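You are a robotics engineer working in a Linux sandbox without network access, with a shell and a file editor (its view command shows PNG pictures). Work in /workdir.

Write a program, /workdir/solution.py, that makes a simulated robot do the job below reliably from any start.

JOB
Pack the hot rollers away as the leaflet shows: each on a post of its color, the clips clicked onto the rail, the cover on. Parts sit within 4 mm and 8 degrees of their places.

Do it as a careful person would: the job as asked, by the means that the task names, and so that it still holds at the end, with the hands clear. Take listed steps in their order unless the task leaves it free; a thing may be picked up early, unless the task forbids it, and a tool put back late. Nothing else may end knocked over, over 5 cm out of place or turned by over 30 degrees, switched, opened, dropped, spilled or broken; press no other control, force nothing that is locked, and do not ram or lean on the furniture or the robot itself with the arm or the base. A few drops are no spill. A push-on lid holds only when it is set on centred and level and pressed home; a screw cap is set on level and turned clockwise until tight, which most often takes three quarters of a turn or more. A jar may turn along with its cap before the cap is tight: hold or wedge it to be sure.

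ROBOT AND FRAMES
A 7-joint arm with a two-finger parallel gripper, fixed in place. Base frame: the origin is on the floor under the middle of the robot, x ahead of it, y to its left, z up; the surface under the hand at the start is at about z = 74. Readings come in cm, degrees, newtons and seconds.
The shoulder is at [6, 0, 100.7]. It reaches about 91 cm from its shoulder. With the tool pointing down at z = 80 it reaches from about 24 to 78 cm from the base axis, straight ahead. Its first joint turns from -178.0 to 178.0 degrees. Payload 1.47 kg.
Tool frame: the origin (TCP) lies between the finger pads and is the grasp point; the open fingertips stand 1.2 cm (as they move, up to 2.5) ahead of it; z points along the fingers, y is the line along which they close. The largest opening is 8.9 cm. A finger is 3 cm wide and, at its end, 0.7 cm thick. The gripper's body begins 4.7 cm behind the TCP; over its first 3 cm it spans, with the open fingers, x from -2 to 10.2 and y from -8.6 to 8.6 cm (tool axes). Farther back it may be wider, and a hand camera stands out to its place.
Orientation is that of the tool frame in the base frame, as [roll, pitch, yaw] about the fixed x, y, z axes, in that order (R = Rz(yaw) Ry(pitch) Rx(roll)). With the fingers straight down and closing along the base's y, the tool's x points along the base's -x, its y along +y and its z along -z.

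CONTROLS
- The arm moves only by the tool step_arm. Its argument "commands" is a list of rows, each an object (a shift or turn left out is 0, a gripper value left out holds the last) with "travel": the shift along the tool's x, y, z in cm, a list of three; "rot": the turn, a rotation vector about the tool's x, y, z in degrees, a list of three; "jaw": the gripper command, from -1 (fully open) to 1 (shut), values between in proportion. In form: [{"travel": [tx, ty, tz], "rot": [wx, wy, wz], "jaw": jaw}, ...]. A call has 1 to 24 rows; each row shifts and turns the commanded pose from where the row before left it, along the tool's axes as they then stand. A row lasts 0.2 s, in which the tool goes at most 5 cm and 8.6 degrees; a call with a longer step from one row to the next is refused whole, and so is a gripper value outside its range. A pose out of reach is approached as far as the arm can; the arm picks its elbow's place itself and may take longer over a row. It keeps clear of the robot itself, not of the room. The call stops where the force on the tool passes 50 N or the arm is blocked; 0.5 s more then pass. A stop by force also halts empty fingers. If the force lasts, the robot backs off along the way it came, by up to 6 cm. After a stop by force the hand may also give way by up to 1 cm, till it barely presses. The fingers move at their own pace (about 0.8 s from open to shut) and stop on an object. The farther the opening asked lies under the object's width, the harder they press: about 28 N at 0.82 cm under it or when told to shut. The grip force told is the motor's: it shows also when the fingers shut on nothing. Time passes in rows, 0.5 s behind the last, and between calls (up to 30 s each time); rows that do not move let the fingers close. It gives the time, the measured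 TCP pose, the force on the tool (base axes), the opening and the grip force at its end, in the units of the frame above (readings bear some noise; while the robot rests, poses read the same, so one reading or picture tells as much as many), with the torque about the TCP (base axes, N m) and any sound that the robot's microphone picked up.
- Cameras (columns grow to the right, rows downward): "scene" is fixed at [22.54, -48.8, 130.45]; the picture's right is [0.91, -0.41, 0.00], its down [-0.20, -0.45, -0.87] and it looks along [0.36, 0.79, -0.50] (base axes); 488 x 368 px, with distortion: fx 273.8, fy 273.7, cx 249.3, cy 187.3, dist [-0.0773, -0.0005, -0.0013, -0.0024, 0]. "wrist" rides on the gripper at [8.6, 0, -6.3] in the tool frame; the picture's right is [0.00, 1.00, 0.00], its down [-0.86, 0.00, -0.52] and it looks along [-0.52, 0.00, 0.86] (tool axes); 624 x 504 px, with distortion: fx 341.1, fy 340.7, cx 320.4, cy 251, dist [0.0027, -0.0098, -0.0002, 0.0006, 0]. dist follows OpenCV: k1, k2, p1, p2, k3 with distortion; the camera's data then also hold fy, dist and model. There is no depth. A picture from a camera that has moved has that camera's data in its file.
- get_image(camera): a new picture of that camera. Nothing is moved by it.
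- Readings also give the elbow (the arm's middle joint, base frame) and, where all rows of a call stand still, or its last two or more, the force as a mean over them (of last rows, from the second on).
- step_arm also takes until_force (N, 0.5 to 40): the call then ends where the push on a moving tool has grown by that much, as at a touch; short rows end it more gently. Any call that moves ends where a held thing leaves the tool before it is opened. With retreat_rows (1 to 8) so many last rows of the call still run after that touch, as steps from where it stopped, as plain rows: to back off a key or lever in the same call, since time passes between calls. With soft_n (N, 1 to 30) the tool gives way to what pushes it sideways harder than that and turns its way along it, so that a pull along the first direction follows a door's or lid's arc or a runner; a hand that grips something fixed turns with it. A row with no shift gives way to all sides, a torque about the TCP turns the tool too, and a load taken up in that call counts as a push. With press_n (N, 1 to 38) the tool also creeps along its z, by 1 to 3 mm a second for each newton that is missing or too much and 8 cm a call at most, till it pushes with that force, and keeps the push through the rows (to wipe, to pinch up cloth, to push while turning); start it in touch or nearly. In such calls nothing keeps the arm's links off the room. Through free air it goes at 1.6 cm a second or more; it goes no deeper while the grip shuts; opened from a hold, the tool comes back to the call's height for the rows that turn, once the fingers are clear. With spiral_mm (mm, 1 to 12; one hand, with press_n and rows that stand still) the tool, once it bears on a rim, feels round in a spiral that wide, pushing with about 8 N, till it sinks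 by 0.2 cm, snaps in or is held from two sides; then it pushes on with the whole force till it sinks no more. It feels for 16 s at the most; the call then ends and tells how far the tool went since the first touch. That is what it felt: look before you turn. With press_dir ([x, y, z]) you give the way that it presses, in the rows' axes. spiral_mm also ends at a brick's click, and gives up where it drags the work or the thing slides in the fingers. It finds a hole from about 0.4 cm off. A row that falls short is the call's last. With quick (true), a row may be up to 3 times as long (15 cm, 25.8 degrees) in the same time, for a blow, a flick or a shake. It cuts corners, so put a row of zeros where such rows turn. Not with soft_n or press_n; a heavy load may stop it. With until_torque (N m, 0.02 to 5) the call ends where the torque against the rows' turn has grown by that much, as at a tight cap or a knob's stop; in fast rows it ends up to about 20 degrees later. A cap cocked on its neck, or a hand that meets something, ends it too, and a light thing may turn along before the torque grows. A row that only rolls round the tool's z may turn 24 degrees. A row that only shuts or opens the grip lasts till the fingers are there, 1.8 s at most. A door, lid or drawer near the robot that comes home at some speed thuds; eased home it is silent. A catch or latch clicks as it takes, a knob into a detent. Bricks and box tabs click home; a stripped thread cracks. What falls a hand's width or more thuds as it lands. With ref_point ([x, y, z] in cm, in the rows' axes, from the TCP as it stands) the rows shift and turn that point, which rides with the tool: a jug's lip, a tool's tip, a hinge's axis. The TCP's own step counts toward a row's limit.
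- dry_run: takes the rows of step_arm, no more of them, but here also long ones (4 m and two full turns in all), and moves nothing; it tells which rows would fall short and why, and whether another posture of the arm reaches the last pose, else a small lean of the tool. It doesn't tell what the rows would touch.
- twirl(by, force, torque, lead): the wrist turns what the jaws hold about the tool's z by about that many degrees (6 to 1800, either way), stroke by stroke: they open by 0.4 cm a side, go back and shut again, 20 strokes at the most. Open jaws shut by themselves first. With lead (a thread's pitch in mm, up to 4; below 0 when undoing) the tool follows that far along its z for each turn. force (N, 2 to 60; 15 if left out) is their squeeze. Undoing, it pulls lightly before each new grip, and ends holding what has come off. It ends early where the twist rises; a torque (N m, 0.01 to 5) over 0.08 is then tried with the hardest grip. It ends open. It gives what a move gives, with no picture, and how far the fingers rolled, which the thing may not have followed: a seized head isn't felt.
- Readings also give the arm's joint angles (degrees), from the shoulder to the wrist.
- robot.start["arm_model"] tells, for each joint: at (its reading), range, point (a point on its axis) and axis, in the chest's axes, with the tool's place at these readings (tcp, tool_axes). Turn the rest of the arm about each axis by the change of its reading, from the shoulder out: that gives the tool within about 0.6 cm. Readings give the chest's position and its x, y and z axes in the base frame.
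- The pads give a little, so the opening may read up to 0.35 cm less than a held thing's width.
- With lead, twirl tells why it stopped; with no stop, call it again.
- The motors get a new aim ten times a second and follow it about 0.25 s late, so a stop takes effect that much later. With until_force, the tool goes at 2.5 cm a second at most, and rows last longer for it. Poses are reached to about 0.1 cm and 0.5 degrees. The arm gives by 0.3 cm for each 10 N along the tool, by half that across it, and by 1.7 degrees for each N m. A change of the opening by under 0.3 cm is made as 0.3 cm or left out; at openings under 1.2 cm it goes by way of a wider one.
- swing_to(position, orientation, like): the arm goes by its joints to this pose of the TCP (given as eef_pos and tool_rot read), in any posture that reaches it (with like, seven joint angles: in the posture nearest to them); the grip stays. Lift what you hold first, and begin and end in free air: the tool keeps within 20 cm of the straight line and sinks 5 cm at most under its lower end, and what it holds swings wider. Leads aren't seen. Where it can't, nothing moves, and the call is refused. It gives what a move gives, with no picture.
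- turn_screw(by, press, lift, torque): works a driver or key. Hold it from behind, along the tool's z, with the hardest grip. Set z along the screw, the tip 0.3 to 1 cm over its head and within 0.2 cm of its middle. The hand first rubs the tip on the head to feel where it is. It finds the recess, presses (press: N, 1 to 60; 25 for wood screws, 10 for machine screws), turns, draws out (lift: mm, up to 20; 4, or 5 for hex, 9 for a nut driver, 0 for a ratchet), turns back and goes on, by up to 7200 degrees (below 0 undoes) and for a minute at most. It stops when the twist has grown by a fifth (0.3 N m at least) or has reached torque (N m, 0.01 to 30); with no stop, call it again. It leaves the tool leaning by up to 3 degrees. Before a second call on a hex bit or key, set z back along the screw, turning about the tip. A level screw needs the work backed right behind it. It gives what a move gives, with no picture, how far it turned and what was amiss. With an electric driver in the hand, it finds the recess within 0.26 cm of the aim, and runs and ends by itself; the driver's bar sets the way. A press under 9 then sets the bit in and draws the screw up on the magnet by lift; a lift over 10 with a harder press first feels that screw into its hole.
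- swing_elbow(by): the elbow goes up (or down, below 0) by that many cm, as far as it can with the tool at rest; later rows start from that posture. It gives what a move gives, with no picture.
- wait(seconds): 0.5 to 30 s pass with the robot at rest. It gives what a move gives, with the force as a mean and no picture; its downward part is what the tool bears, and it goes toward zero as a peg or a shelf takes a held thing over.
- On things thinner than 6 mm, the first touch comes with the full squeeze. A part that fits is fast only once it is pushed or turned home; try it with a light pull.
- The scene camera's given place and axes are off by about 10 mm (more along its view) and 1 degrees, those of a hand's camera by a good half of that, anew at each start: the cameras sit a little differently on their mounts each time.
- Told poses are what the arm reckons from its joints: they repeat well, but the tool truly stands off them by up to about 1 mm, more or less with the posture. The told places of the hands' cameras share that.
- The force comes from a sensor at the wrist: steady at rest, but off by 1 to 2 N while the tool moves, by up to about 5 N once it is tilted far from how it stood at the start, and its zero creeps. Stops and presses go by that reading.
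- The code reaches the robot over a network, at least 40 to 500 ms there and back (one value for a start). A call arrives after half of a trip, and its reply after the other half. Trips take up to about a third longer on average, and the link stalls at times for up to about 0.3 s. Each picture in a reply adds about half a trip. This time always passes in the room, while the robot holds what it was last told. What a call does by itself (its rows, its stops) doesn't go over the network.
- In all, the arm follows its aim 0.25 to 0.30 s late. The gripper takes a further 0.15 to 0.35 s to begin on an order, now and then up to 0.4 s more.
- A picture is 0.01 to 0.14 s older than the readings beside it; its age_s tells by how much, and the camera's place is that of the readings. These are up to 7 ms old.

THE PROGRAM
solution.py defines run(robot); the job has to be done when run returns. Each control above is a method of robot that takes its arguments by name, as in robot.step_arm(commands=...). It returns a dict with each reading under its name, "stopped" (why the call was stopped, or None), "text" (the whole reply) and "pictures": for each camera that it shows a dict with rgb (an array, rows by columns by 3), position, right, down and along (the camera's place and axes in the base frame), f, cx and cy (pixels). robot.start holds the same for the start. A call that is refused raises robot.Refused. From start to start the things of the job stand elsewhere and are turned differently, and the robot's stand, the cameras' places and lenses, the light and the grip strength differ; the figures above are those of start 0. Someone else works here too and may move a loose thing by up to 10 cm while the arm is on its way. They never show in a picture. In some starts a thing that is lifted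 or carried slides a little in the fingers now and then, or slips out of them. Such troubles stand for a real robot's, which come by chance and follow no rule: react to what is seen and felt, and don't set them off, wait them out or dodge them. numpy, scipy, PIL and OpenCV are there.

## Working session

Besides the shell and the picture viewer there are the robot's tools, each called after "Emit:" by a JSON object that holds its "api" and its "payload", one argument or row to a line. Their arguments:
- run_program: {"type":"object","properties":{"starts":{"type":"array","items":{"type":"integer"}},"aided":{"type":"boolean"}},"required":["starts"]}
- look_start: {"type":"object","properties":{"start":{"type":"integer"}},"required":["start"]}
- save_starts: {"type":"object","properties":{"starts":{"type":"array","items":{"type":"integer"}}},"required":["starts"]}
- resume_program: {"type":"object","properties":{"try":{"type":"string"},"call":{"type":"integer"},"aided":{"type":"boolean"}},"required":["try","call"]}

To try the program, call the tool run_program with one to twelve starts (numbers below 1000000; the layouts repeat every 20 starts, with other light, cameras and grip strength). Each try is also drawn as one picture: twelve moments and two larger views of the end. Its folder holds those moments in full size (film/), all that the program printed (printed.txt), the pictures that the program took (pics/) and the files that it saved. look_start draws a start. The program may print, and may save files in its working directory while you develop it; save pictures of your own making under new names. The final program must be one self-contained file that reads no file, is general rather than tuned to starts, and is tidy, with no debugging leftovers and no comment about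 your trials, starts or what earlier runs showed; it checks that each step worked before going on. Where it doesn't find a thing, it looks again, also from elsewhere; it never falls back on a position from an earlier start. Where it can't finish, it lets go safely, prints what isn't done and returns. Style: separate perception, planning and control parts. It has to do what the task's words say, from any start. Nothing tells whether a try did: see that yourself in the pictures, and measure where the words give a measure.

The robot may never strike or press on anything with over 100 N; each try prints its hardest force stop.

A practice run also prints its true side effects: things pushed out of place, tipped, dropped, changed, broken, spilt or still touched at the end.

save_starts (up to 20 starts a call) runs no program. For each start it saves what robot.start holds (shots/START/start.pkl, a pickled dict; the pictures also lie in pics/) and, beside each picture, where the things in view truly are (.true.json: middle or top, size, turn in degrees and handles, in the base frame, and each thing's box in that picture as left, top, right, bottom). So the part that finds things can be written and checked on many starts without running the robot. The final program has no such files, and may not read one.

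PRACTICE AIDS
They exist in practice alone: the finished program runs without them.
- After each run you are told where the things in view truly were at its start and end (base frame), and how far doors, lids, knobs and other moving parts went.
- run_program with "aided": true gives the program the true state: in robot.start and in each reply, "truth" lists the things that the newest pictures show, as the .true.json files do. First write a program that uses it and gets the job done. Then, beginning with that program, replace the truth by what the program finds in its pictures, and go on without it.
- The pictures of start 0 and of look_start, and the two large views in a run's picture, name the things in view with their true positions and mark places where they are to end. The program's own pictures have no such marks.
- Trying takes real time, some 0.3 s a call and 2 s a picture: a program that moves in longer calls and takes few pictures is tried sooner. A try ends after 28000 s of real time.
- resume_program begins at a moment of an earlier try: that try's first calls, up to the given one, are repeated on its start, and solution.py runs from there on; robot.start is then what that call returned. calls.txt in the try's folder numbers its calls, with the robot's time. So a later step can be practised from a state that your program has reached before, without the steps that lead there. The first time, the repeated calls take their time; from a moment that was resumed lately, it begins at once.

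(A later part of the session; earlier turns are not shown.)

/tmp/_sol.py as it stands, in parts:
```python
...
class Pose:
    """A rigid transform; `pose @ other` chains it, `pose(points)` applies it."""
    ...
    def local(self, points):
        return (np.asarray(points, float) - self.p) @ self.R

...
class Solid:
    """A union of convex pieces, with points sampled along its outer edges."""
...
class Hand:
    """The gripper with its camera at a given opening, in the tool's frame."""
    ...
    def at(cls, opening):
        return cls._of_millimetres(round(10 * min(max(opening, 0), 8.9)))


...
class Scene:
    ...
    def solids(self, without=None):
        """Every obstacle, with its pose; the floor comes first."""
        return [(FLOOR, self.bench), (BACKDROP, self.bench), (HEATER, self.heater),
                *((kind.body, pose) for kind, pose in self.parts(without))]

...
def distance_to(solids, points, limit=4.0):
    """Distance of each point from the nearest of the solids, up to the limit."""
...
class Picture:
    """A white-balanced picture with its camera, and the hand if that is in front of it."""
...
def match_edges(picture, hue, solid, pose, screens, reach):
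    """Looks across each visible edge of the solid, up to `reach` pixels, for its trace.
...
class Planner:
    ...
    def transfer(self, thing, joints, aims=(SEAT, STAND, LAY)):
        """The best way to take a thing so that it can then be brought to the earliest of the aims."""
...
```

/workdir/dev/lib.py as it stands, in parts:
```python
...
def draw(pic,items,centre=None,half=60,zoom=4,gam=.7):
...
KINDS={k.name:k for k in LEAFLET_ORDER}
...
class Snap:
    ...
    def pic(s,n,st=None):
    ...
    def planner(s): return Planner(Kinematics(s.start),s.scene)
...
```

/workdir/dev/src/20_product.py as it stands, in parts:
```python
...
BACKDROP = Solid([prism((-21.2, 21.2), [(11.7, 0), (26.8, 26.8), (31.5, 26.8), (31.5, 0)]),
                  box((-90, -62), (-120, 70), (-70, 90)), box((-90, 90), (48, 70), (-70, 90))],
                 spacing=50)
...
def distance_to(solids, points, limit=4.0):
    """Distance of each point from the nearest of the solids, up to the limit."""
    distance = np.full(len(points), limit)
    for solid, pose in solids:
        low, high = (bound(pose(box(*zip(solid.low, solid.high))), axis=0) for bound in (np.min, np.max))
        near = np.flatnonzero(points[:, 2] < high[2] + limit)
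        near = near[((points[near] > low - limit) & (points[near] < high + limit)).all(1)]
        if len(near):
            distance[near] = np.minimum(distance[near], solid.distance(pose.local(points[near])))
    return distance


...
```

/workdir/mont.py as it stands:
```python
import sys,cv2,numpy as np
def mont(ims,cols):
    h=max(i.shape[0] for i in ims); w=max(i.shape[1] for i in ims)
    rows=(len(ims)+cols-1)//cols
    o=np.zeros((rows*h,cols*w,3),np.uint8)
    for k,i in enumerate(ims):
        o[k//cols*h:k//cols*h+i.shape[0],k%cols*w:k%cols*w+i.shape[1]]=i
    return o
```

View /workdir/v/a.png

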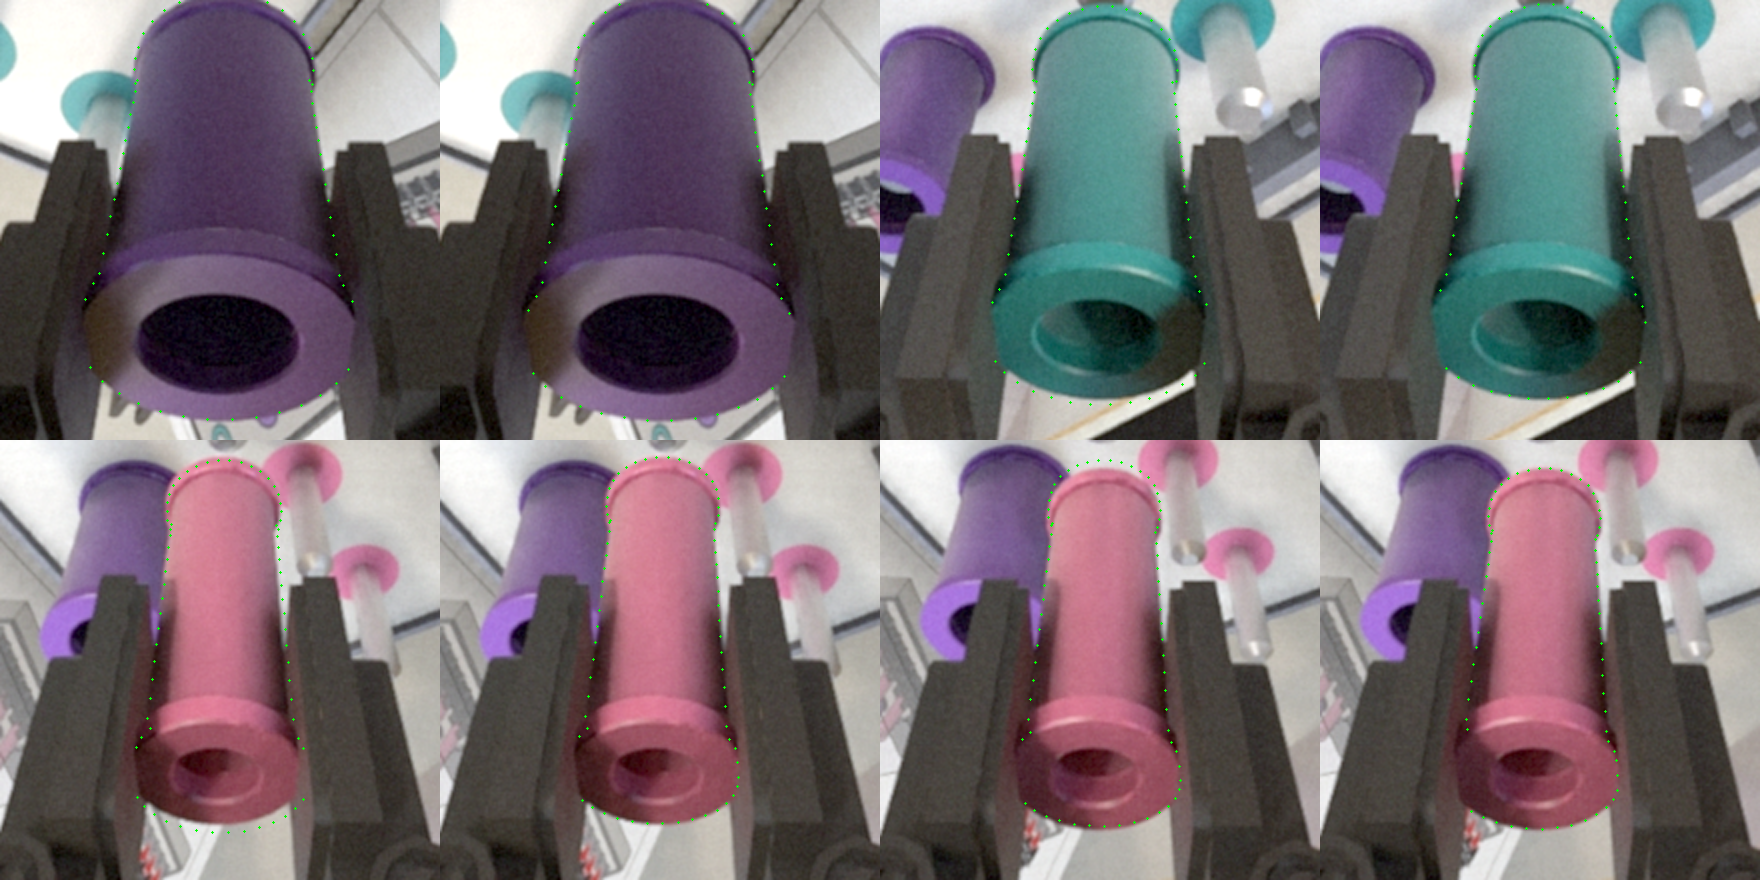

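```bash
cd /workdir; cat > /tmp/a.py <<'EOF'
exec(open('/workdir/dev/lib.py').read())
import collections
res=collections.defaultdict(list)
for run in ('010_start17','010_start2'):
    fs=sorted(glob.glob('/workdir/runs/%s/d/r*'%run)); prev=None
    for f in fs:
        tag=f.split('_')[-1][:-4]; r=os.path.basename(f)[:4]
        if (tag=='held' and prev=='pick') or tag=='pick':
            d=pickle.load(open(f,'rb')); name=d.get('kind') or d['loose'][d['thing']][0]
            if 'roller' in name:
                s=Snap(run,r); k=KINDS[name]
                pose=s.tool@Pose(*d['hold']) if tag=='held' else s.scene.loose[d['thing']].pose
                for p in s.pics:
                    pts,pull,off,st=match_edges(p,k.hue,k.mark,pose,[],6 if tag=='held' else 3)
                    l=pose.local(pts); cm=off/np.linalg.norm(pull,axis=1); z=np.abs(l[:,2])
                    near=(l[:,2]*(pose.local(p.camera.p)[2])>0)
                    for cls,m in (('body',z<2.75),('side',(z>2.85)&(z<3.05)),('inner near',(abs(z-2.8)<.01)&near),('inner far',(abs(z-2.8)<.01)&~near),('end near',(z>3.09)&near),('end far',(z>3.09)&~near)):
                        m=m&(st>.7)
                        if m.sum()>1: res[tag,name,cls].append(np.median(cm[m]))
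        prev=tag
for k in sorted(res): print(k,len(res[k]),'%.3f +- %.3f'%(np.median(res[k]),np.std(res[k])))
EOF
python /tmp/a.py;  grep -v '  locate' runs/010_start17/log.txt | tail -62 | grep -vE "step_arm  |scan .*gone \[\]|inspect True|pick \[" | cut -c1-175
```

```text
('held', 'pink roller', 'body') 6 -0.008 +- 0.033
('held', 'pink roller', 'end far') 6 0.009 +- 0.043
('held', 'pink roller', 'end near') 6 -0.062 +- 0.025
('held', 'pink roller', 'inner far') 6 0.010 +- 0.043
('held', 'pink roller', 'inner near') 4 -0.108 +- 0.019
('held', 'pink roller', 'side') 5 0.006 +- 0.048
('held', 'purple roller', 'body') 5 -0.007 +- 0.068
('held', 'purple roller', 'end far') 5 -0.017 +- 0.044
('held', 'purple roller', 'end near') 5 -0.069 +- 0.094
('held', 'purple roller', 'inner far') 4 0.044 +- 0.039
('held', 'purple roller', 'inner near') 3 -0.126 +- 0.048
('held', 'purple roller', 'side') 5 0.030 +- 0.025
('held', 'teal roller', 'body') 4 -0.016 +- 0.029
('held', 'teal roller', 'end far') 4 -0.001 +- 0.034
('held', 'teal roller', 'end near') 3 -0.060 +- 0.026
('held', 'teal roller', 'inner far') 4 0.016 +- 0.030
('held', 'teal roller', 'inner near') 2 -0.045 +- 0.018
('held', 'teal roller', 'side') 4 0.027 +- 0.013
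('pick', 'pink roller', 'body') 27 -0.038 +- 0.010
('pick', 'pink roller', 'end far') 27 -0.016 +- 0.015
('pick', 'pink roller', 'end near') 27 -0.028 +- 0.017
('pick', 'pink roller', 'inner far') 27 0.036 +- 0.033
('pick', 'pink roller', 'inner near') 27 -0.011 +- 0.038
('pick', 'pink roller', 'side') 27 0.005 +- 0.014
('pick', 'purple roller', 'body') 15 -0.015 +- 0.013
('pick', 'purple roller', 'end far') 15 0.015 +- 0.012
('pick', 'purple roller', 'end near') 15 -0.019 +- 0.016
('pick', 'purple roller', 'inner far') 15 0.068 +- 0.014
('pick', 'purple roller', 'inner near') 15 0.005 +- 0.012
('pick', 'purple roller', 'side') 15 0.032 +- 0.010
('pick', 'teal roller', 'body') 12 -0.024 +- 0.017
('pick', 'teal roller', 'end far') 12 0.006 +- 0.016
('pick', 'teal roller', 'end near') 12 -0.016 +- 0.015
('pick', 'teal roller', 'inner far') 12 0.064 +- 0.016
('pick', 'teal roller', 'inner near') 12 -0.006 +- 0.015
('pick', 'teal roller', 'side') 12 0.025 +- 0.009
[692 1216s]     step_arm 6 [ 44.04 -18.86  89.12] F [-0.1 -1.  -3.8] w 1.59  
[693 1218s]     step_arm 6 [ 44.04 -18.88  88.91] F [-0.1 -0.8 -3.6] w 1.59 stopped in row 7: the force on the tool changed by as much a 
[694 1220s] insert -> False
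[696 1221s] r147 held p180 0.75 n86 moved [ 0.01  0.03 -0.04] [ 0.07 -0.09 -0.02] cover [ 44.08 -19.01  91.49] tilt0 err[ 0.08 -0.31  0.19] T1 0.0s
[696 1221s]   heater p180 0.54 n107 [ 44.11 -19.05  74.94] -89.98
[696 1221s]   heater p180 0.03 n11 [48.98 19.   74.94] 85.21
[696 1221s] insert seat 0 shift [0.35 0.   0.  ] target [ 44.1  -18.85  88.55] tilt 1
[698 1226s]     step_arm 6 [ 44.11 -19.09  89.07] F [ 0.  -1.  -3.7] w 1.59  
[699 1228s]     step_arm 6 [ 44.11 -19.09  88.85] F [-0.4 -0.6 -3. ] w 1.59 stopped in row 7: the force on the tool changed by as much a 
[700 1231s] insert -> False
[702 1232s] r148 held p181 0.75 n86 moved [ 0.03 -0.03  0.05] [-0.07  0.1   0.09] cover [ 44.12 -19.07  91.46] tilt0 err[ 0.02 -0.27  0.16] T1 0.0s
[702 1232s]   heater p181 0.56 n106 [ 44.11 -19.05  74.94] -89.98
[702 1232s]   heater p181 0.05 n11 [48.95 18.53 74.94] 85.14
[702 1232s] insert seat 0 shift [0.25 0.25 0.  ] target [ 44.07 -18.82  88.6 ] tilt 1
[704 1237s]     step_arm 6 [ 44.3  -19.15  89.29] F [-0.6 -0.7 -3.2] w 1.59  
[705 1239s]     step_arm 6 [ 44.4  -19.16  89.08] F [ 0.  -1.  -2.6] w 1.59 stopped in row 6: the force on the tool changed by as much a 
[706 1241s] insert -> False
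[708 1242s] r149 held p182 0.75 n86 moved [-0.05  0.02 -0.03] [ 0.54  0.24 -0.03] cover [ 44.18 -19.01  91.49] tilt0 err[ 0.08 -0.31  0.09] T1 0.0s
[708 1242s]   heater p182 0.61 n106 [ 44.13 -19.06  74.94] -90.01
[708 1242s] insert seat 0 shift [0.   0.35 0.  ] target [ 44.12 -18.9   88.57] tilt 1
[710 1248s]     step_arm 6 [ 44.62 -19.03  89.25] F [-0.9 -0.3 -0.6] w 1.59  
[711 1250s]     step_arm 6 [ 44.53 -18.9   89.02] F [-0.5 -0.9 -2.2] w 1.59 stopped in row 7: the force on the tool changed by as much a 
[712 1252s] insert -> False
[714 1253s] r150 held p183 0.75 n86 moved [-0.    0.01 -0.  ] [ 0.16  0.32 -0.13] cover [ 44.23 -19.06  91.39] tilt0 err[ 0.03 -0.26  0.09] T1 0.0s
[714 1253s]   heater p183 0.59 n105 [ 44.13 -19.04  74.94] -90.02
[714 1253s]   heater p183 0.22 n93 [ 43.61 -16.79  74.94] -87.36
[714 1253s] insert seat 0 shift [-0.25  0.25  0.  ] target [ 44.14 -18.91  88.57] tilt 1
[716 1258s]     step_arm 6 [ 44.48 -18.75  89.28] F [-1.  -0.1 -0.3] w 1.59  
[717 1260s]     step_arm 6 [ 44.44 -18.7   89.19] F [-0.5 -1.4 -2.4] w 1.59 stopped in row 5: the force on the tool changed by as much a 
[718 1262s] insert -> False
[720 1263s] r151 held p184 0.75 n86 moved [ 0.02 -0.02 -0.  ] [-0.06  0.76  0.03] cover [ 44.27 -19.12  91.42] tilt1 err[ 0.07 -0.22  0.12] T0 0.0s
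[720 1263s]   heater p184 0.59 n106 [ 44.11 -19.04  74.94] -90.01
[720 1263s]   heater p184 0.20 n89 [ 43.68 -16.85  74.94] -88.34
[720 1263s] insert seat 0 shift [-0.35  0.    0.  ] target [ 44.12 -18.92  88.57] tilt 2
[722 1269s]     step_arm 6 [ 44.02 -18.78  89.21] F [-1.1 -3.4 -1.5] w 1.59  
[723 1271s]     step_arm 6 [ 44.05 -18.83  89.04] F [-1.  -3.  -1.4] w 1.59 stopped in row 7: the force on the tool changed by as much a 
[724 1273s] insert -> False
[726 1274s] r152 held p185 0.74 n86 moved [-0.   -0.01  0.  ] [-0.34  0.49 -0.09] cover [ 44.21 -19.08  91.45] tilt1 err[ 0.11 -0.28  0.15] T1 0.0s
[726 1274s]   heater p185 0.56 n105 [ 44.14 -19.    74.94] -90.21
[726 1274s]   heater p185 0.22 n95 [ 43.76 -16.72  74.94] -91.4
[726 1274s] insert seat 0 shift [-0.25 -0.25  0.  ] target [ 44.09 -18.93  88.57] tilt 2
[728 1280s]     step_arm 6 [ 43.82 -18.6   89.92] F [-0.2 -0.9 -3.7] w 1.59 stopped in row 19: the force on the tool changed by as much  
[729 1282s] insert -> False
[731 1283s] r153 held p186 0.77 n81 moved [ 0.02 -0.01 -0.04] [-0.76  1.61  0.13] cover [ 44.13 -19.18  91.47] tilt2 err[ 0.13 -0.28  0.17] T1 0.0s
[731 1283s]   heater p186 0.58 n108 [ 44.14 -19.04  74.94] -90.03
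[731 1283s]   heater p186 0.26 n111 [ 44.07 -19.08  74.94] -89.59
[731 1283s] insert seat 0 shift [-0.   -0.35  0.  ] target [ 44.07 -18.95  88.54] tilt 3
[733 1289s]     step_arm 6 [ 43.83 -19.05  89.16] F [ 0.2 -1.1 -1. ] w 1.59  
[734 1291s]     step_arm 6 [ 43.78 -19.07  89.03] F [-0.2 -0.6 -2.1] w 1.59 stopped in row 7: the force on the tool changed by as much a 
[735 1293s] insert -> False
[737 1294s] r154 held p187 0.73 n86 moved [-0.04  0.02  0.01] [-0.37  0.35  0.1 ] cover [ 44.04 -19.07  91.45] tilt1 err[ 0.04 -0.27  0.15] T1 0.0s
[737 1294s]   heater p187 0.57 n112 [ 44.11 -19.    74.94] -90.09
[737 1294s]   heater p187 0.32 n117 [ 44.05 -18.99  74.94] -89.95
[737 1294s] insert seat 0 shift [ 0.25 -0.25  0.  ] target [ 44.08 -19.    88.54] tilt 4
[739 1300s]     step_arm 6 [ 43.91 -19.31  89.01] F [ 0.  -1.  -3.8] w 1.59  
[740 1302s]     step_arm 6 [ 43.88 -19.19  88.73] F [ 0.1 -1.  -3.7] w 1.59 stopped in row 7: the force on the tool changed by as much a 
[750 1321s]   heater p190 0.40 n400 [ 44.15 -19.01  74.92] -89.78
[750 1321s]   heater p190 0.10 n326 [ 46.09 -18.76  74.94] -85.09
[750 1321s] LET GO <run_path>.Mishap: the heater is not to be seen
[750 1321s] end: pictures 190 real 1574s cpu 95s
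```

```bash
cd /workdir; grep -v '  locate' runs/010_start2/log.txt | grep -E -B3 "LET GO" | cut -c1-175; grep -E "seated|insert ->" runs/010_start2/log.txt | cut -c1-120 | awk '{printf "%s | ", $0; if (/True$/) print ""}' | cut -c1-260;  grep -n '  locate' runs/010_start2/log.txt | awk '{print $1,$2}' | tail -1; grep -v '  locate' runs/010_start2/log.txt | tail -12 | cut -c1-175
```

```text
[256 426s] r051 pick [ 57.82 -44.68  81.1 ]
[258 431s]     step_arm  [ 57.79 -44.71  88.62] F [-0.4 -0.2 -0.8] w 4.32  
[260 435s]     step_arm 6 [ 57.81 -44.69  83.28] F [-0.7  0.  -1. ] w 4.32 stopped in row 13: the force on the tool changed by as much  
[260 435s] LET GO <run_path>.Mishap: the fingers met something on the way down
--
[292 489s] r059 pick [ 57.84 -44.68  81.1 ]
[294 494s]     step_arm  [ 57.79 -44.71  88.68] F [-0.6 -0.2 -1. ] w 4.32  
[296 498s]     step_arm 6 [ 57.73 -44.74  82.19] F [-0.8 -0.3 -1. ] w 4.32 stopped in row 16: the force on the tool changed by as much  
[296 498s] LET GO <run_path>.Mishap: the fingers met something on the way down
--
[354 607s]     step_arm 6 [ 44.73 -39.52  77.97] F [-0.6 -0.5 -0.9] w 4.16  
[355 608s]     step_arm  [ 44.72 -39.51  77.98] F [-0.7 -0.5 -0.9] w 2.27  
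[358 612s] REFUSED swing_to it found no way there; nothing moved
[358 612s] LET GO <run_path>.Mishap: a move was refused: it found no way there; nothing moved
--
[410 710s] insert -> True
[411 711s]     step_arm  [ 38.28 -18.97  88.69] F [-0.7 -0.3 -1.1] w 8.88  
[416 716s] REFUSED swing_to it found no way there; nothing moved
[416 716s] LET GO <run_path>.Mishap: a move was refused: it found no way there; nothing moved
--
[426 735s]     step_arm 6 [ 28.74 -15.73  77.8 ] F [-0.9 -0.2 -0.8] w 4.24  
[427 737s]     step_arm  [ 28.74 -15.74  77.81] F [-0.8 -0.3 -0.8] w 0.0  
[428 739s]     step_arm  [ 28.74 -15.74  77.81] F [-0.8 -0.3 -0.8] w 4.2  
[428 739s] LET GO <run_path>.Mishap: the fingers closed to 0.0 cm
[65 117s] r007 seated True 0 0.72 n70 [-0.06 -0.12  0.02] purple [ 48.95 -17.78  81.61] tilt0 err[-0.05  0.02  0.01] T0 | [65 117s] insert -> True | 
[86 154s] insert -> False | [91 162s] insert -> False | [96 168s] insert -> False | [101 173s] insert -> False | [106 179s] insert -> False | [111 185s] insert -> False | [116 190s] insert -> False | [121 196s] insert -> False | [149 246s] insert -> False | [1
[177 295s] insert -> False | [182 302s] insert -> False | [187 309s] insert -> False | [192 315s] insert -> False | [197 321s] insert -> False | [205 335s] r038 seated True 0 0.64 n70 [ 0.07 -0.06  0.01] teal r [ 48.9  -26.37  81.61] tilt0 err[-0.   -0.07  0.0
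[226 373s] r043 seated True 1 0.70 n68 [-0.17 -0.04 -0.02] teal r [ 43.48 -26.4   81.61] tilt0 err[-0.12 -0.1   0.01] T0 | [226 373s] insert -> True | 
[248 413s] r048 seated True 0 0.74 n70 [ 0.06 -0.07 -0.08] pink r [ 43.28 -21.16  81.61] tilt0 err[-0.02  0.04  0.01] T0 | [248 413s] insert -> True | 
[284 476s] r056 seated True 1 0.75 n70 [ 0.04 -0.1  -0.08] pink r [ 43.29 -16.17  81.61] tilt0 err[-0.01 -0.07  0.01] T0 | [284 476s] insert -> True | 
[322 543s] r064 seated True 2 0.75 n71 [-0.07 -0.05 -0.1 ] pink r [ 43.26 -11.15  81.61] tilt0 err[-0.04 -0.05  0.01] T0 | [322 543s] insert -> True | 
[410 710s] r080 seated True 3 0.73 n138 [0.02 0.04 0.04] clip [ 38.23 -18.97  80.71] tilt0 err[-0.07  0.03  0.01] T0 | [410 710s] insert -> True | 
[501 874s] r097 seated True 2 0.75 n137 [-0.03  0.05  0.14] clip [ 38.18 -16.18  80.71] tilt0 err[-0.12  0.02  0.01] T0 | [501 874s] insert -> True | 
[577 1016s] r112 seated True 6 0.76 n135 [-0.06  0.05  0.08] clip [ 38.19 -27.41  80.71] tilt0 err[-0.11 -0.01  0.01] T0 | [577 1016s] insert -> True | 
2587:[585 1030s]
[566 997s]     step_arm 6 [ 33.39 -41.74  78.6 ] F [-0.6 -0.5 -1.3] w 4.2  
[567 999s]     step_arm  [ 33.4  -41.74  78.63] F [-0.7 -0.5 -1.4] w 2.2  
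[570 1003s] r111 held p155 0.65 n160 moved [ 0.02 -0.07  0.  ] [0.17 0.67 0.04] clip [ 38.13 -27.37  86.57] tilt1 err[-0.07 -0.07 -0.03] T0 0.0s
[570 1003s]   heater p155 0.87 n92 [ 43.85 -18.99  74.89] -89.72
[570 1003s] insert seat 6 shift [0. 0. 0.] target [ 38.25 -27.41  82.66] tilt 0
[572 1009s]     step_arm 6 [ 38.28 -27.45  83.19] F [-0.4 -0.3 -1.2] w 2.2  
[573 1011s]     step_arm 6 [ 38.29 -27.45  82.76] F [-0.6  0.3 -0.4] w 2.2 stopped in row 9: the force on the tool changed by as much a 
[574 1013s]     step_arm 12 [ 38.3  -27.4   82.63] F [ 1.3  0.4 -2.8] w 2.2 stopped in row 7: the force on the tool changed by as much a {'heard': 'snap'}
[575 1014s]     step_arm  [ 38.24 -27.45  82.75] F [-0.9 -0.5 -1.4] w 2.79  
[577 1016s] r112 seated True 6 0.76 n135 [-0.06  0.05  0.08] clip [ 38.19 -27.41  80.71] tilt0 err[-0.11 -0.01  0.01] T0
[577 1016s] insert -> True
[578 1018s]     step_arm  [ 38.22 -27.41  88.57] F [-0.9 -0.6 -1.6] w 8.84  
```

```bash
cd /workdir; L=runs/010_start2/log.txt; awk -F'[[ ]' '$2>=72 && $2<=104' $L | grep -v '  locate' | cut -c1-165 | grep -v "heater p"; echo ...; awk -F'[[ ]' '$2>=417 && $2<=446' $L | cut -c1-175 | grep -v "locate ('0.[0-4]"; echo; sed -n '354,360p;411,417p' runs/010_start2/calls.txt 2>/dev/null; sed -n '286,290p' runs/010_start17/calls.txt | cut -c1-300; grep -v '  locate' runs/010_start17/log.txt | awk -F'[[ ]' '$2>=660 && $2<=692' | cut -c1-175
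```

```text
[72 129s] r008 scan 0.7s loose [1, 2, 3, 3, 1] gone []
[72 129s]       new clip [ 47.03 -56.17  75.83] tilt90 err[-0.07  0.03  0.03] T90
[72 129s] inspect True purple [ 53.93 -56.28  78.01] tilt0 err[-0.07  0.02  0.01] T0
[72 129s] r009 transfer 0.3s ('aim', 0, 'w', 3.62, 'lean', 15, 'tilt', 15, 'open', 5.62, array([-52.,  51.,   0.,  59.,  10.,  59., 138.]))
[72 129s] r010 pick [ 53.6  -56.18  80.99]
[74 133s]     step_arm  [ 53.63 -56.18  88.51] F [-0.1  0.1 -0.4] w 5.6  
[76 137s]     step_arm 6 [ 53.52 -56.16  80.97] F [-0.3  0.1 -0.4] w 5.6  
[77 139s]     step_arm  [ 53.52 -56.16  81.01] F [-0.2  0.2 -0.3] w 3.52  
[81 145s] r011 held p28 0.62 n66 moved [-0.26  0.06  0.15] [-0.52  2.94  0.13] purple [ 48.79 -11.31  88.95] tilt3 err[-0.11  0.09 -0.05] T0 0.0s
[83 147s] r012 held p29 0.74 n66 moved [-0.01 -0.04 -0.  ] [-0.24  0.63  0.1 ] purple [ 48.92 -11.51  89.16] tilt1 err[-0.08  0.09 -0.04] T2 0.0s
[83 147s] insert seat 1 shift [0. 0. 0.] target [ 49.14 -12.35  84.61] tilt 18
[85 152s]     step_arm 6 [ 49.2  -12.37  86.47] F [-0.4 -0.1 -0.5] w 3.52 stopped in row 15: the force on the tool changed by as much  
[86 154s] insert -> False
[88 155s] r013 held p30 0.75 n66 moved [-0.02  0.03 -0.02] [ 0.15  0.11 -0.04] purple [ 48.81 -11.58  89.07] tilt0 err[-0.09  0.12 -0.03] T3 0.0s
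[88 155s] insert seat 1 shift [0. 0. 0.] target [ 49.18 -12.37  84.58] tilt 19
[90 160s]     step_arm 6 [ 49.17 -12.33  86.1 ] F [-0.1  0.6 -0.6] w 3.52 stopped in row 17: the force on the tool changed by as much  
[91 162s] insert -> False
[93 163s] r014 held p31 0.74 n66 moved [ 0.01 -0.01  0.  ] [-0.05  0.01  0.05] purple [ 48.92 -11.59  89.09] tilt0 err[-0.08  0.11 -0.01] T3 0.0s
[93 163s] insert seat 1 shift [0.4 0.  0. ] target [ 49.16 -12.37  84.59] tilt 19
[95 166s]     step_arm 6 [ 49.2  -12.62  88.95] F [-0.4  1.8  0.2] w 3.52 stopped in row 9: the force on the tool changed by as much a 
[96 168s] insert -> False
[98 169s] r015 held p32 0.81 n60 moved [-0.01  0.01 -0.03] [ 0.01 -0.08 -0.06] purple [ 48.88 -11.57  89.12] tilt0 err[-0.12  0.13  0.02] T3 0.0s
[98 169s] insert seat 1 shift [0.2  0.35 0.  ] target [ 49.16 -12.37  84.56] tilt 19
[100 172s]     step_arm 6 [ 49.42 -12.54  89.09] F [-0.6  0.3 -0.1] w 3.52 stopped in row 8: the force on the tool changed by as much a 
[101 173s] insert -> False
[103 174s] r016 held p33 0.76 n63 moved [-0.02 -0.01  0.04] [-0.12 -0.3  -0.01] purple [ 48.88 -11.49  89.07] tilt0 err[-0.02  0.11 -0.03] T3 0.0s
[103 174s] insert seat 1 shift [-0.2   0.35  0.  ] target [ 49.15 -12.37  84.59] tilt 19
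...
[422 725s]         locate ('0.78 n543', 'clip [ 28.63 -15.7   75.79] tilt91 err[-0.07 -0.   -0.01] T90') 0.4s
[422 725s] r081 scan 2.1s loose [0, 0, 0, 7, 1] gone []
[422 725s] inspect True clip [ 28.63 -15.7   75.85] tilt91 err[-0.07 -0.    0.05] T90
[422 725s] r082 transfer 0.7s ('aim', 2, 'w', 2.2, 'lean', 90, 'tilt', 2, 'open', 4.2, array([-35., -27.,   0., 162.,  -0.,  46., 115.]))
[422 725s] r083 pick [ 28.68 -15.74  77.79]
[424 731s]     step_arm  [ 28.77 -15.94  85.29] F [-0.8 -0.6 -1.2] w 4.24  
[426 735s]     step_arm 6 [ 28.74 -15.73  77.8 ] F [-0.9 -0.2 -0.8] w 4.24  
[427 737s]     step_arm  [ 28.74 -15.74  77.81] F [-0.8 -0.3 -0.8] w 0.0  
[428 739s]     step_arm  [ 28.74 -15.74  77.81] F [-0.8 -0.3 -0.8] w 4.2  
[428 739s] LET GO <run_path>.Mishap: the fingers closed to 0.0 cm
[430 742s]     step_arm  [ 28.76 -15.74  87.34] F [-0.8 -0.4 -0.9] w 8.88  
[437 754s]         locate ('0.77 n543', 'clip [ 26.53 -59.2   75.31] tilt91 err[-0.07 -0.    0.01] T92') 0.3s
[437 754s]         locate ('0.52 n255', 'clip [ 30.53 -46.38  85.83] tilt68 err[-1.57  0.62 10.03] T90') 0.2s
[437 754s] r084 scan 1.0s loose [0, 0, 0, 7, 1] gone []
[437 754s] inspect True clip [ 26.53 -59.2   75.31] tilt91 err[-0.07 -0.    0.01] T92
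[437 754s] r085 transfer 0.7s ('aim', 2, 'w', np.float64(2.794141330265137), 'lean', 91, 'tilt', 0, 'open', np.float64(4.794141330265137), array([-71.,  37.,   0.,  85.,  -0.,
[437 754s] r086 pick [ 26.53 -59.2   77.48]
[439 761s]     step_arm  [ 26.54 -59.16  85.01] F [-1.1 -0.3 -0.8] w 4.76  
[441 765s]     step_arm 6 [ 26.56 -59.18  77.49] F [-0.9 -0.2 -0.8] w 4.76  
[442 766s]     step_arm  [ 26.57 -59.37  77.84] F [-0.5 -2.3  3.5] w 2.52  
[446 771s] r087 held p120 0.33 n172 moved [-0.06  0.03  0.37] [-0.61 -3.77  4.95] clip [ 45.57 -39.77  83.26] tilt87 err[-0.03 -0.07  0.06] T91 0.5s
[446 771s] set down clip [ 45.6  -39.75  76.18] tilt91 err[-0.3   0.05  0.38] T90 target [ 45.6  -39.75  78.36] tilt 0

286 476.0 s swing_to
287 476.1 s get_image
288 477.4 s swing_to
289 477.5 s get_image
290 480.0 s swing_to
[661 1158s] r127 seated True 0 0.68 n117 [0.08 0.06 0.02] clip [ 38.38 -10.6   80.74] tilt0 err[-0.02  0.    0.04] T0
[661 1158s] insert -> True
[662 1160s]     step_arm  [ 38.26 -10.43  88.6 ] F [ 0.  -1.1 -1.6] w 8.88  
[669 1171s]   heater p173 0.96 n436 [ 44.12 -19.03  74.92] -89.92
[669 1171s] r128 seated True 0 0.76 n182 [ 0.04 -0.09  0.01] purple [ 49.05 -17.82  81.64] tilt0 err[ 0.05 -0.02  0.04] T0
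[669 1171s] r129 seated True 1 0.70 n196 [ 0.1  -0.04  0.01] purple [ 49.04 -11.62  81.64] tilt0 err[ 0.04 -0.02  0.04] T0
[669 1171s] r130 seated True 0 0.79 n166 [-0.14  0.   -0.05] teal r [ 49.03 -26.42  81.64] tilt0 err[ 0.03 -0.12  0.04] T0
[669 1171s] r131 seated True 1 0.70 n194 [-0.05 -0.13 -0.  ] teal r [ 43.63 -26.43  81.64] tilt0 err[0.13 0.07 0.04] T0
[669 1171s] r132 seated True 0 0.68 n206 [-0.07  0.01 -0.06] pink r [ 43.46 -21.23  81.64] tilt0 err[ 0.06 -0.13  0.04] T0
[669 1171s] r133 seated True 1 0.74 n203 [ 0.01 -0.09 -0.06] pink r [ 43.46 -16.23  81.64] tilt0 err[ 0.06 -0.13  0.04] T0
[669 1171s] r134 seated True 2 0.79 n204 [ 0.11 -0.07 -0.05] pink r [ 43.45 -11.23  81.64] tilt0 err[ 0.15 -0.03  0.04] T180
[669 1171s] r135 seated True 6 0.71 n444 [-0.01  0.03 -0.06] clip [ 38.43 -27.44  80.74] tilt0 err[ 0.03 -0.04  0.04] T0
[669 1171s] r136 seated True 5 0.71 n451 [-0.03  0.02 -0.05] clip [ 38.43 -24.64  80.74] tilt0 err[ 0.03 -0.04  0.04] T0
[669 1171s] r137 seated True 4 0.68 n453 [-0.03  0.01 -0.04] clip [ 38.42 -21.84  80.74] tilt0 err[ 0.02 -0.04  0.04] T0
[669 1171s] r138 seated True 3 0.72 n458 [-0.04  0.03 -0.06] clip [ 38.42 -19.04  80.74] tilt0 err[ 0.02 -0.04  0.04] T0
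[669 1171s] r139 seated True 2 0.68 n453 [-0.02  0.06 -0.08] clip [ 38.42 -16.24  80.74] tilt0 err[ 0.02 -0.04  0.04] T0
[669 1171s] r140 seated True 1 0.68 n452 [ 0.02  0.05 -0.07] clip [ 38.41 -13.44  80.74] tilt0 err[ 0.01 -0.04  0.04] T0
[669 1171s] r141 seated True 0 0.75 n399 [-0.02  0.05 -0.09] clip [ 38.41 -10.64  80.74] tilt0 err[ 0.01 -0.04  0.04] T0
[675 1181s] r142 scan 0.1s loose [0, 0, 0, 0, 1] gone []
[675 1181s] inspect True cover [35.8  11.07 79.88] tilt0 err[ 0.1  -0.03  0.08] T0
[675 1181s] r143 transfer 0.1s ('aim', 0, 'w', 1.5, 'lean', 0, 'tilt', 0, 'open', 3.5, array([ 20., -28.,   0., 150.,  -0.,  57.,  -7.]))
[675 1181s] r144 pick [35.78 11.06 85.08]
[677 1188s]     step_arm  [35.81 11.05 92.57] F [-0.1 -0.7 -1.5] w 3.44  
[679 1192s]     step_arm 6 [35.8  11.03 85.02] F [-0.1 -0.7 -1.5] w 3.44  
[680 1194s]     step_arm  [35.76 11.01 85.03] F [-0.8 -1.3  0.9] w 1.59  
[684 1199s] r145 held p178 0.84 n74 moved [ 0.24 -0.07 -0.04] [ 0.1   0.87 -0.08] cover [ 44.16 -19.34  91.47] tilt1 err[ 0.06 -0.24  0.07] T0 0.0s
[684 1199s]   heater p178 0.55 n107 [ 44.11 -19.05  74.94] -90.18
[684 1199s]   heater p178 0.25 n94 [ 43.81 -16.85  74.94] -90.05
[684 1199s] insert seat 0 shift [0. 0. 0.] target [ 44.06 -18.82  88.6 ] tilt 0
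[686 1205s]     step_arm 6 [ 44.07 -18.9   89.16] F [-0.3 -0.8 -3.7] w 1.59  
[687 1207s]     step_arm 6 [ 44.08 -18.89  88.93] F [-0.2 -0.7 -3.6] w 1.59 stopped in row 7: the force on the tool changed by as much a 
[688 1209s] insert -> False
[690 1210s] r146 held p179 0.74 n86 moved [-0.04  0.01 -0.01] [ 0.08 -0.02  0.18] cover [ 44.12 -18.98  91.41] tilt0 err[ 0.12 -0.28  0.11] T1 0.0s
[690 1210s]   heater p179 0.56 n105 [ 44.13 -19.05  74.94] -89.98
[690 1210s]   heater p179 0.24 n95 [ 43.83 -16.68  74.94] -90.9
[690 1210s] insert seat 0 shift [0. 0. 0.] target [ 44.07 -18.86  88.59] tilt 1
[692 1216s]     step_arm 6 [ 44.04 -18.86  89.12] F [-0.1 -1.  -3.8] w 1.59  
```

```bash
cd /workdir; python - <<'EOF'
import os,glob,numpy as np,re
d='runs/010_start17'
calls=[l.split() for l in open(d+'/calls.txt') if l[0].isdigit()]
pics=[(int(c[0]),float(c[1])) for c in calls if 'get_image' in c]
t=[os.path.getmtime(f) for f in sorted(glob.glob(d+'/d/p*.pkl'))]
A=np.array([[1,b[0]-a[0]-1,b[1]-a[1]] for a,b in zip(pics,pics[1:])]); y=np.diff(t)
print(np.linalg.lstsq(A,y,rcond=None)[0], len(t), t[-1]-t[0])
EOF
nproc; uptime; ps aux --sort=-%cpu | head -4 | cut -c1-150
cat > /tmp/a.py <<'EOF'
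exec(open('/workdir/dev/lib.py').read())
ims=[]
for run,r in (('010_start2','r051'),('010_start2','r059'),('010_start17','r049'),('010_start2','r083')):
    s=Snap(run,r); n=s.pics[-1].n+1; t=s.scene.loose[s.d['thing']]
    print(run,r,t.pose.p,[(u.kind.name,u.pose.p) for u in s.scene.loose if u is not t and np.linalg.norm(u.pose.p-t.pose.p)<9])
    for m in (n,n+1,n+2):
        p=s.pic(m); print('  ',m,[(u['name'],u['centre'],u['tilt']) for u in p.truth if np.linalg.norm(u['centre']-t.pose.p)<10.5])
    p=s.pic(n); ims.append(draw(p,[(u.kind.mark,u.pose,False) for u in s.scene.loose],zoom=1))
cv2.imwrite('/workdir/v/a.png',cv2.resize(mont(ims,4),None,fx=.75,fy=.75,interpolation=cv2.INTER_AREA))
EOF
python /tmp/a.py
```

```text
[-1.72605864  1.04485525  0.99853134] 190 1570.9249205589294
2
 19:15:42 up 1 day,  1:28,  0 users,  load average: 0.07, 0.58, 0.84
USER       PID %CPU %MEM    VSZ   RSS TTY      STAT START   TIME COMMAND
root         1  0.1  0.3  65196 13316 ?        S<Ll Dec30   2:53 /process_api --firecracker-init --addr 0.0.0.0:2024 --max-ws-buffer-size 32768 --bloc
root      3875  0.1  0.0      0     0 ?        I    19:12   0:00 [kdamond.0]
010_start2 r051 [ 57.83 -44.68  78.01] []
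   73 [('small pink roller', [57.9, -44.7, 78.0], 0)]
   74 [('small pink roller', [57.9, -44.7, 78.0], 0)]
   75 [('small pink roller', [57.9, -44.7, 78.0], 0)]
010_start2 r059 [ 57.84 -44.67  78.01] []
   83 [('small pink roller', [57.9, -44.7, 78.0], 0)]
   84 [('small pink roller', [57.9, -44.7, 78.0], 0)]
   85 [('small pink roller', [57.9, -44.7, 78.0], 0)]
010_start17 r049 [ 50.85 -61.71  75.15] []
   71 [('small pink roller', [50.8, -61.7, 75.1], 90)]
   72 [('small pink roller', [50.8, -61.7, 75.1], 90)]
   73 [('small pink roller', [50.8, -61.7, 75.1], 90)]
010_start2 r083 [ 28.63 -15.7   75.85] []
   115 [('claw clip', [28.7, -15.7, 75.8], 90)]
   116 [('claw clip', [26.9, -22.3, 75.8], 90)]
   117 [('claw clip', [26.9, -22.3, 75.8], 90)]
```

View /workdir/v/a.png

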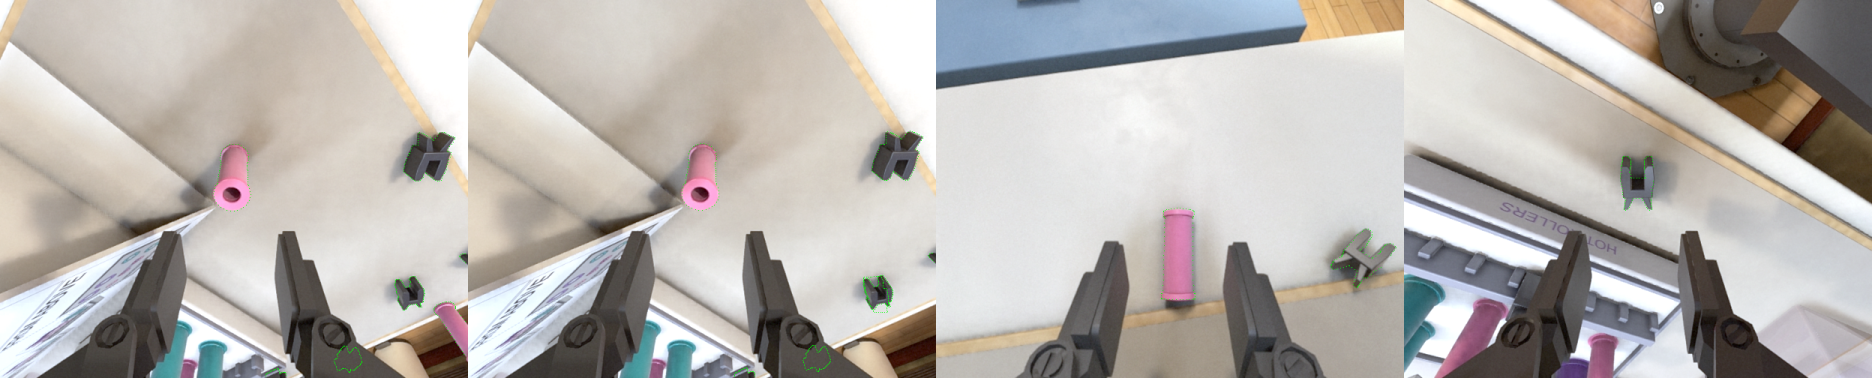

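```bash
cd /workdir; grep -E "r0(50|58|60|61|62) |^\[(306|307|308|309|310|311) " runs/010_start2/log.txt | cut -c1-190; grep -E "r0(49|52) " runs/010_start17/log.txt
cat > /tmp/a.py <<'EOF'
exec(open('/workdir/dev/lib.py').read())
for run,r,stop in (('010_start2','r051',(57.81,-44.69,83.28)),('010_start2','r059',(57.73,-44.74,82.19)),('010_start17','r049',(52.12,-59.12,77.4))):
    s=Snap(run,r); t=s.scene.loose[s.d['thing']]; pl=s.planner()
    pk,aim=pl.transfer(t,s.joints); pose=t.pose@pk.offset; print('plan',pose.p,pk.hover.joints,'tool axes in bench',s.scene.bench.R.T@pose.R, s.scene.bench.local(pose.p))
    pose=Pose(pose.R,stop); h=Hand.at(pk.opening)
    for name,sol in zip('floor back heater'.split(),s.scene.solids()):
        d=distance_to([sol],pose(h.points),9); i=d.argmin(); print('  ',name,round(d[i],2),h.points[i],s.scene.bench.local(pose(h.points[i])))
    d=distance_to([(t.kind.body,t.pose)],pose(h.points),9); print('   self',d.min())
EOF
python /tmp/a.py; grep -i -n "leaflet" truth.txt | head -3; python - <<'EOF'
import json,glob
for f in glob.glob('/workdir/shots/2/pics/*scene*.true.json')+glob.glob('/workdir/pics/*2*scene*.true.json')[:1]:
    for t in json.load(open(f)):
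        if isinstance(t,dict) and t['name'] not in ('claw clip',) and 'roller' not in t['name']: print(t)
EOF
```

```text
[256 426s] r050 transfer 0.4s ('aim', 0, 'w', 2.28, 'lean', 0, 'tilt', 0, 'open', 4.279999999999999, array([-41.,  50.,   0.,  57.,   0.,  73.,   4.]))
[292 489s] r058 transfer 0.3s ('aim', 0, 'w', 2.28, 'lean', 0, 'tilt', 0, 'open', 4.279999999999999, array([-41.,  50.,   0.,  57.,   0.,  74.,   4.]))
[305 513s] r060 scan 1.9s loose [0, 0, 1, 8, 1] gone []
[305 513s] r061 transfer 0.3s ('aim', 0, 'w', 2.28, 'lean', 0, 'tilt', 0, 'open', 4.279999999999999, array([ -41.,   50.,    0.,   57.,    0.,   73., -146.]))
[305 513s] r062 pick [ 57.84 -44.68  81.1 ]
[308 520s]     step_arm  [ 57.86 -44.64  88.64] F [-0.2 -0.6 -1.5] w 4.28  
[310 524s]     step_arm 6 [ 57.88 -44.67  81.09] F [-0.5 -0.6 -1.2] w 4.28  
[311 525s]     step_arm  [ 57.85 -44.68  81.06] F [-0.5 -0.2 -1.1] w 2.2  
[242 395s] r049 pick [ 51.27 -59.02  77.02]
[257 421s] r052 pick [ 51.29 -59.01  76.93]
plan [ 57.82 -44.68  81.1 ] [-40.85  49.8    0.    56.73   0.12  73.43   4.14] tool axes in bench [[ 0.71  0.71 -0.  ]
 [ 0.71 -0.71  0.  ]
 [ 0.   -0.   -1.  ]] [25.73 13.77  6.2 ]
   floor 6 [-1.5  -3.4   2.08] [22.27 15.11  6.3 ]
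   back 0 [ 0.3  -6.01 -4.61] [21.71 18.22 12.99]
   heater 9 [-1.5  -2.15  0.98] [23.16 14.22  7.4 ]
   self 0
plan [ 57.84 -44.68  81.1 ] [-40.86  49.9    0.    56.54   0.16  73.57   4.12] tool axes in bench [[ 0.71  0.71 -0.  ]
 [ 0.71 -0.71  0.  ]
 [-0.   -0.   -1.  ]] [25.73 13.78  6.2 ]
   floor 4 [-1.5  -3.5   2.36] [22.25 15.1   4.94]
   back 0 [-0.3  -6.51 -5.55] [20.99 18.07 12.85]
   heater 8 [-1.5  -6.42 -5.67] [20.21 17.16 12.98]
   self 0
plan [ 51.27 -59.02  77.02] [-44.92  48.32   0.    78.41 -66.56  41.64 102.2 ] tool axes in bench [[ 0.65 -0.16  0.74]
 [-0.1  -0.99 -0.12]
 [ 0.75 -0.   -0.66]] [40.02  7.06  2.08]
   floor 0 [-1.5   2.15  0.98] [39.53  5.83  0.69]
   back 4 [ -3.48  -2.53 -18.75] [24.33 13.   12.2 ]
   heater 9 [-1.5  -2.15  0.98] [40.21 10.07  0.69]
   self 0
```

```bash
cd /workdir; sed -i 's/    distance = np.full(len(points), limit)/    distance = np.full(len(points), float(limit))/' dev/src/20_product.py
cat > /tmp/a.py <<'EOF'
exec(open('/workdir/dev/lib.py').read())
W=Solid([BACKDROP.pieces[0]],spacing=1.0)
ims=[]
s=Snap('010_start2','r051')
for p in s.pics+[s.pic(73)]: ims.append(draw(p,[(W,s.scene.bench,True)],zoom=2))
st=Picture(s.start['pictures']['scene'])
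cv2.imwrite('/workdir/v/a.png',cv2.resize(mont(ims,2),None,fx=.6,fy=.6,interpolation=cv2.INTER_AREA))
EOF
python /tmp/a.py
```

```text
(no output)
```

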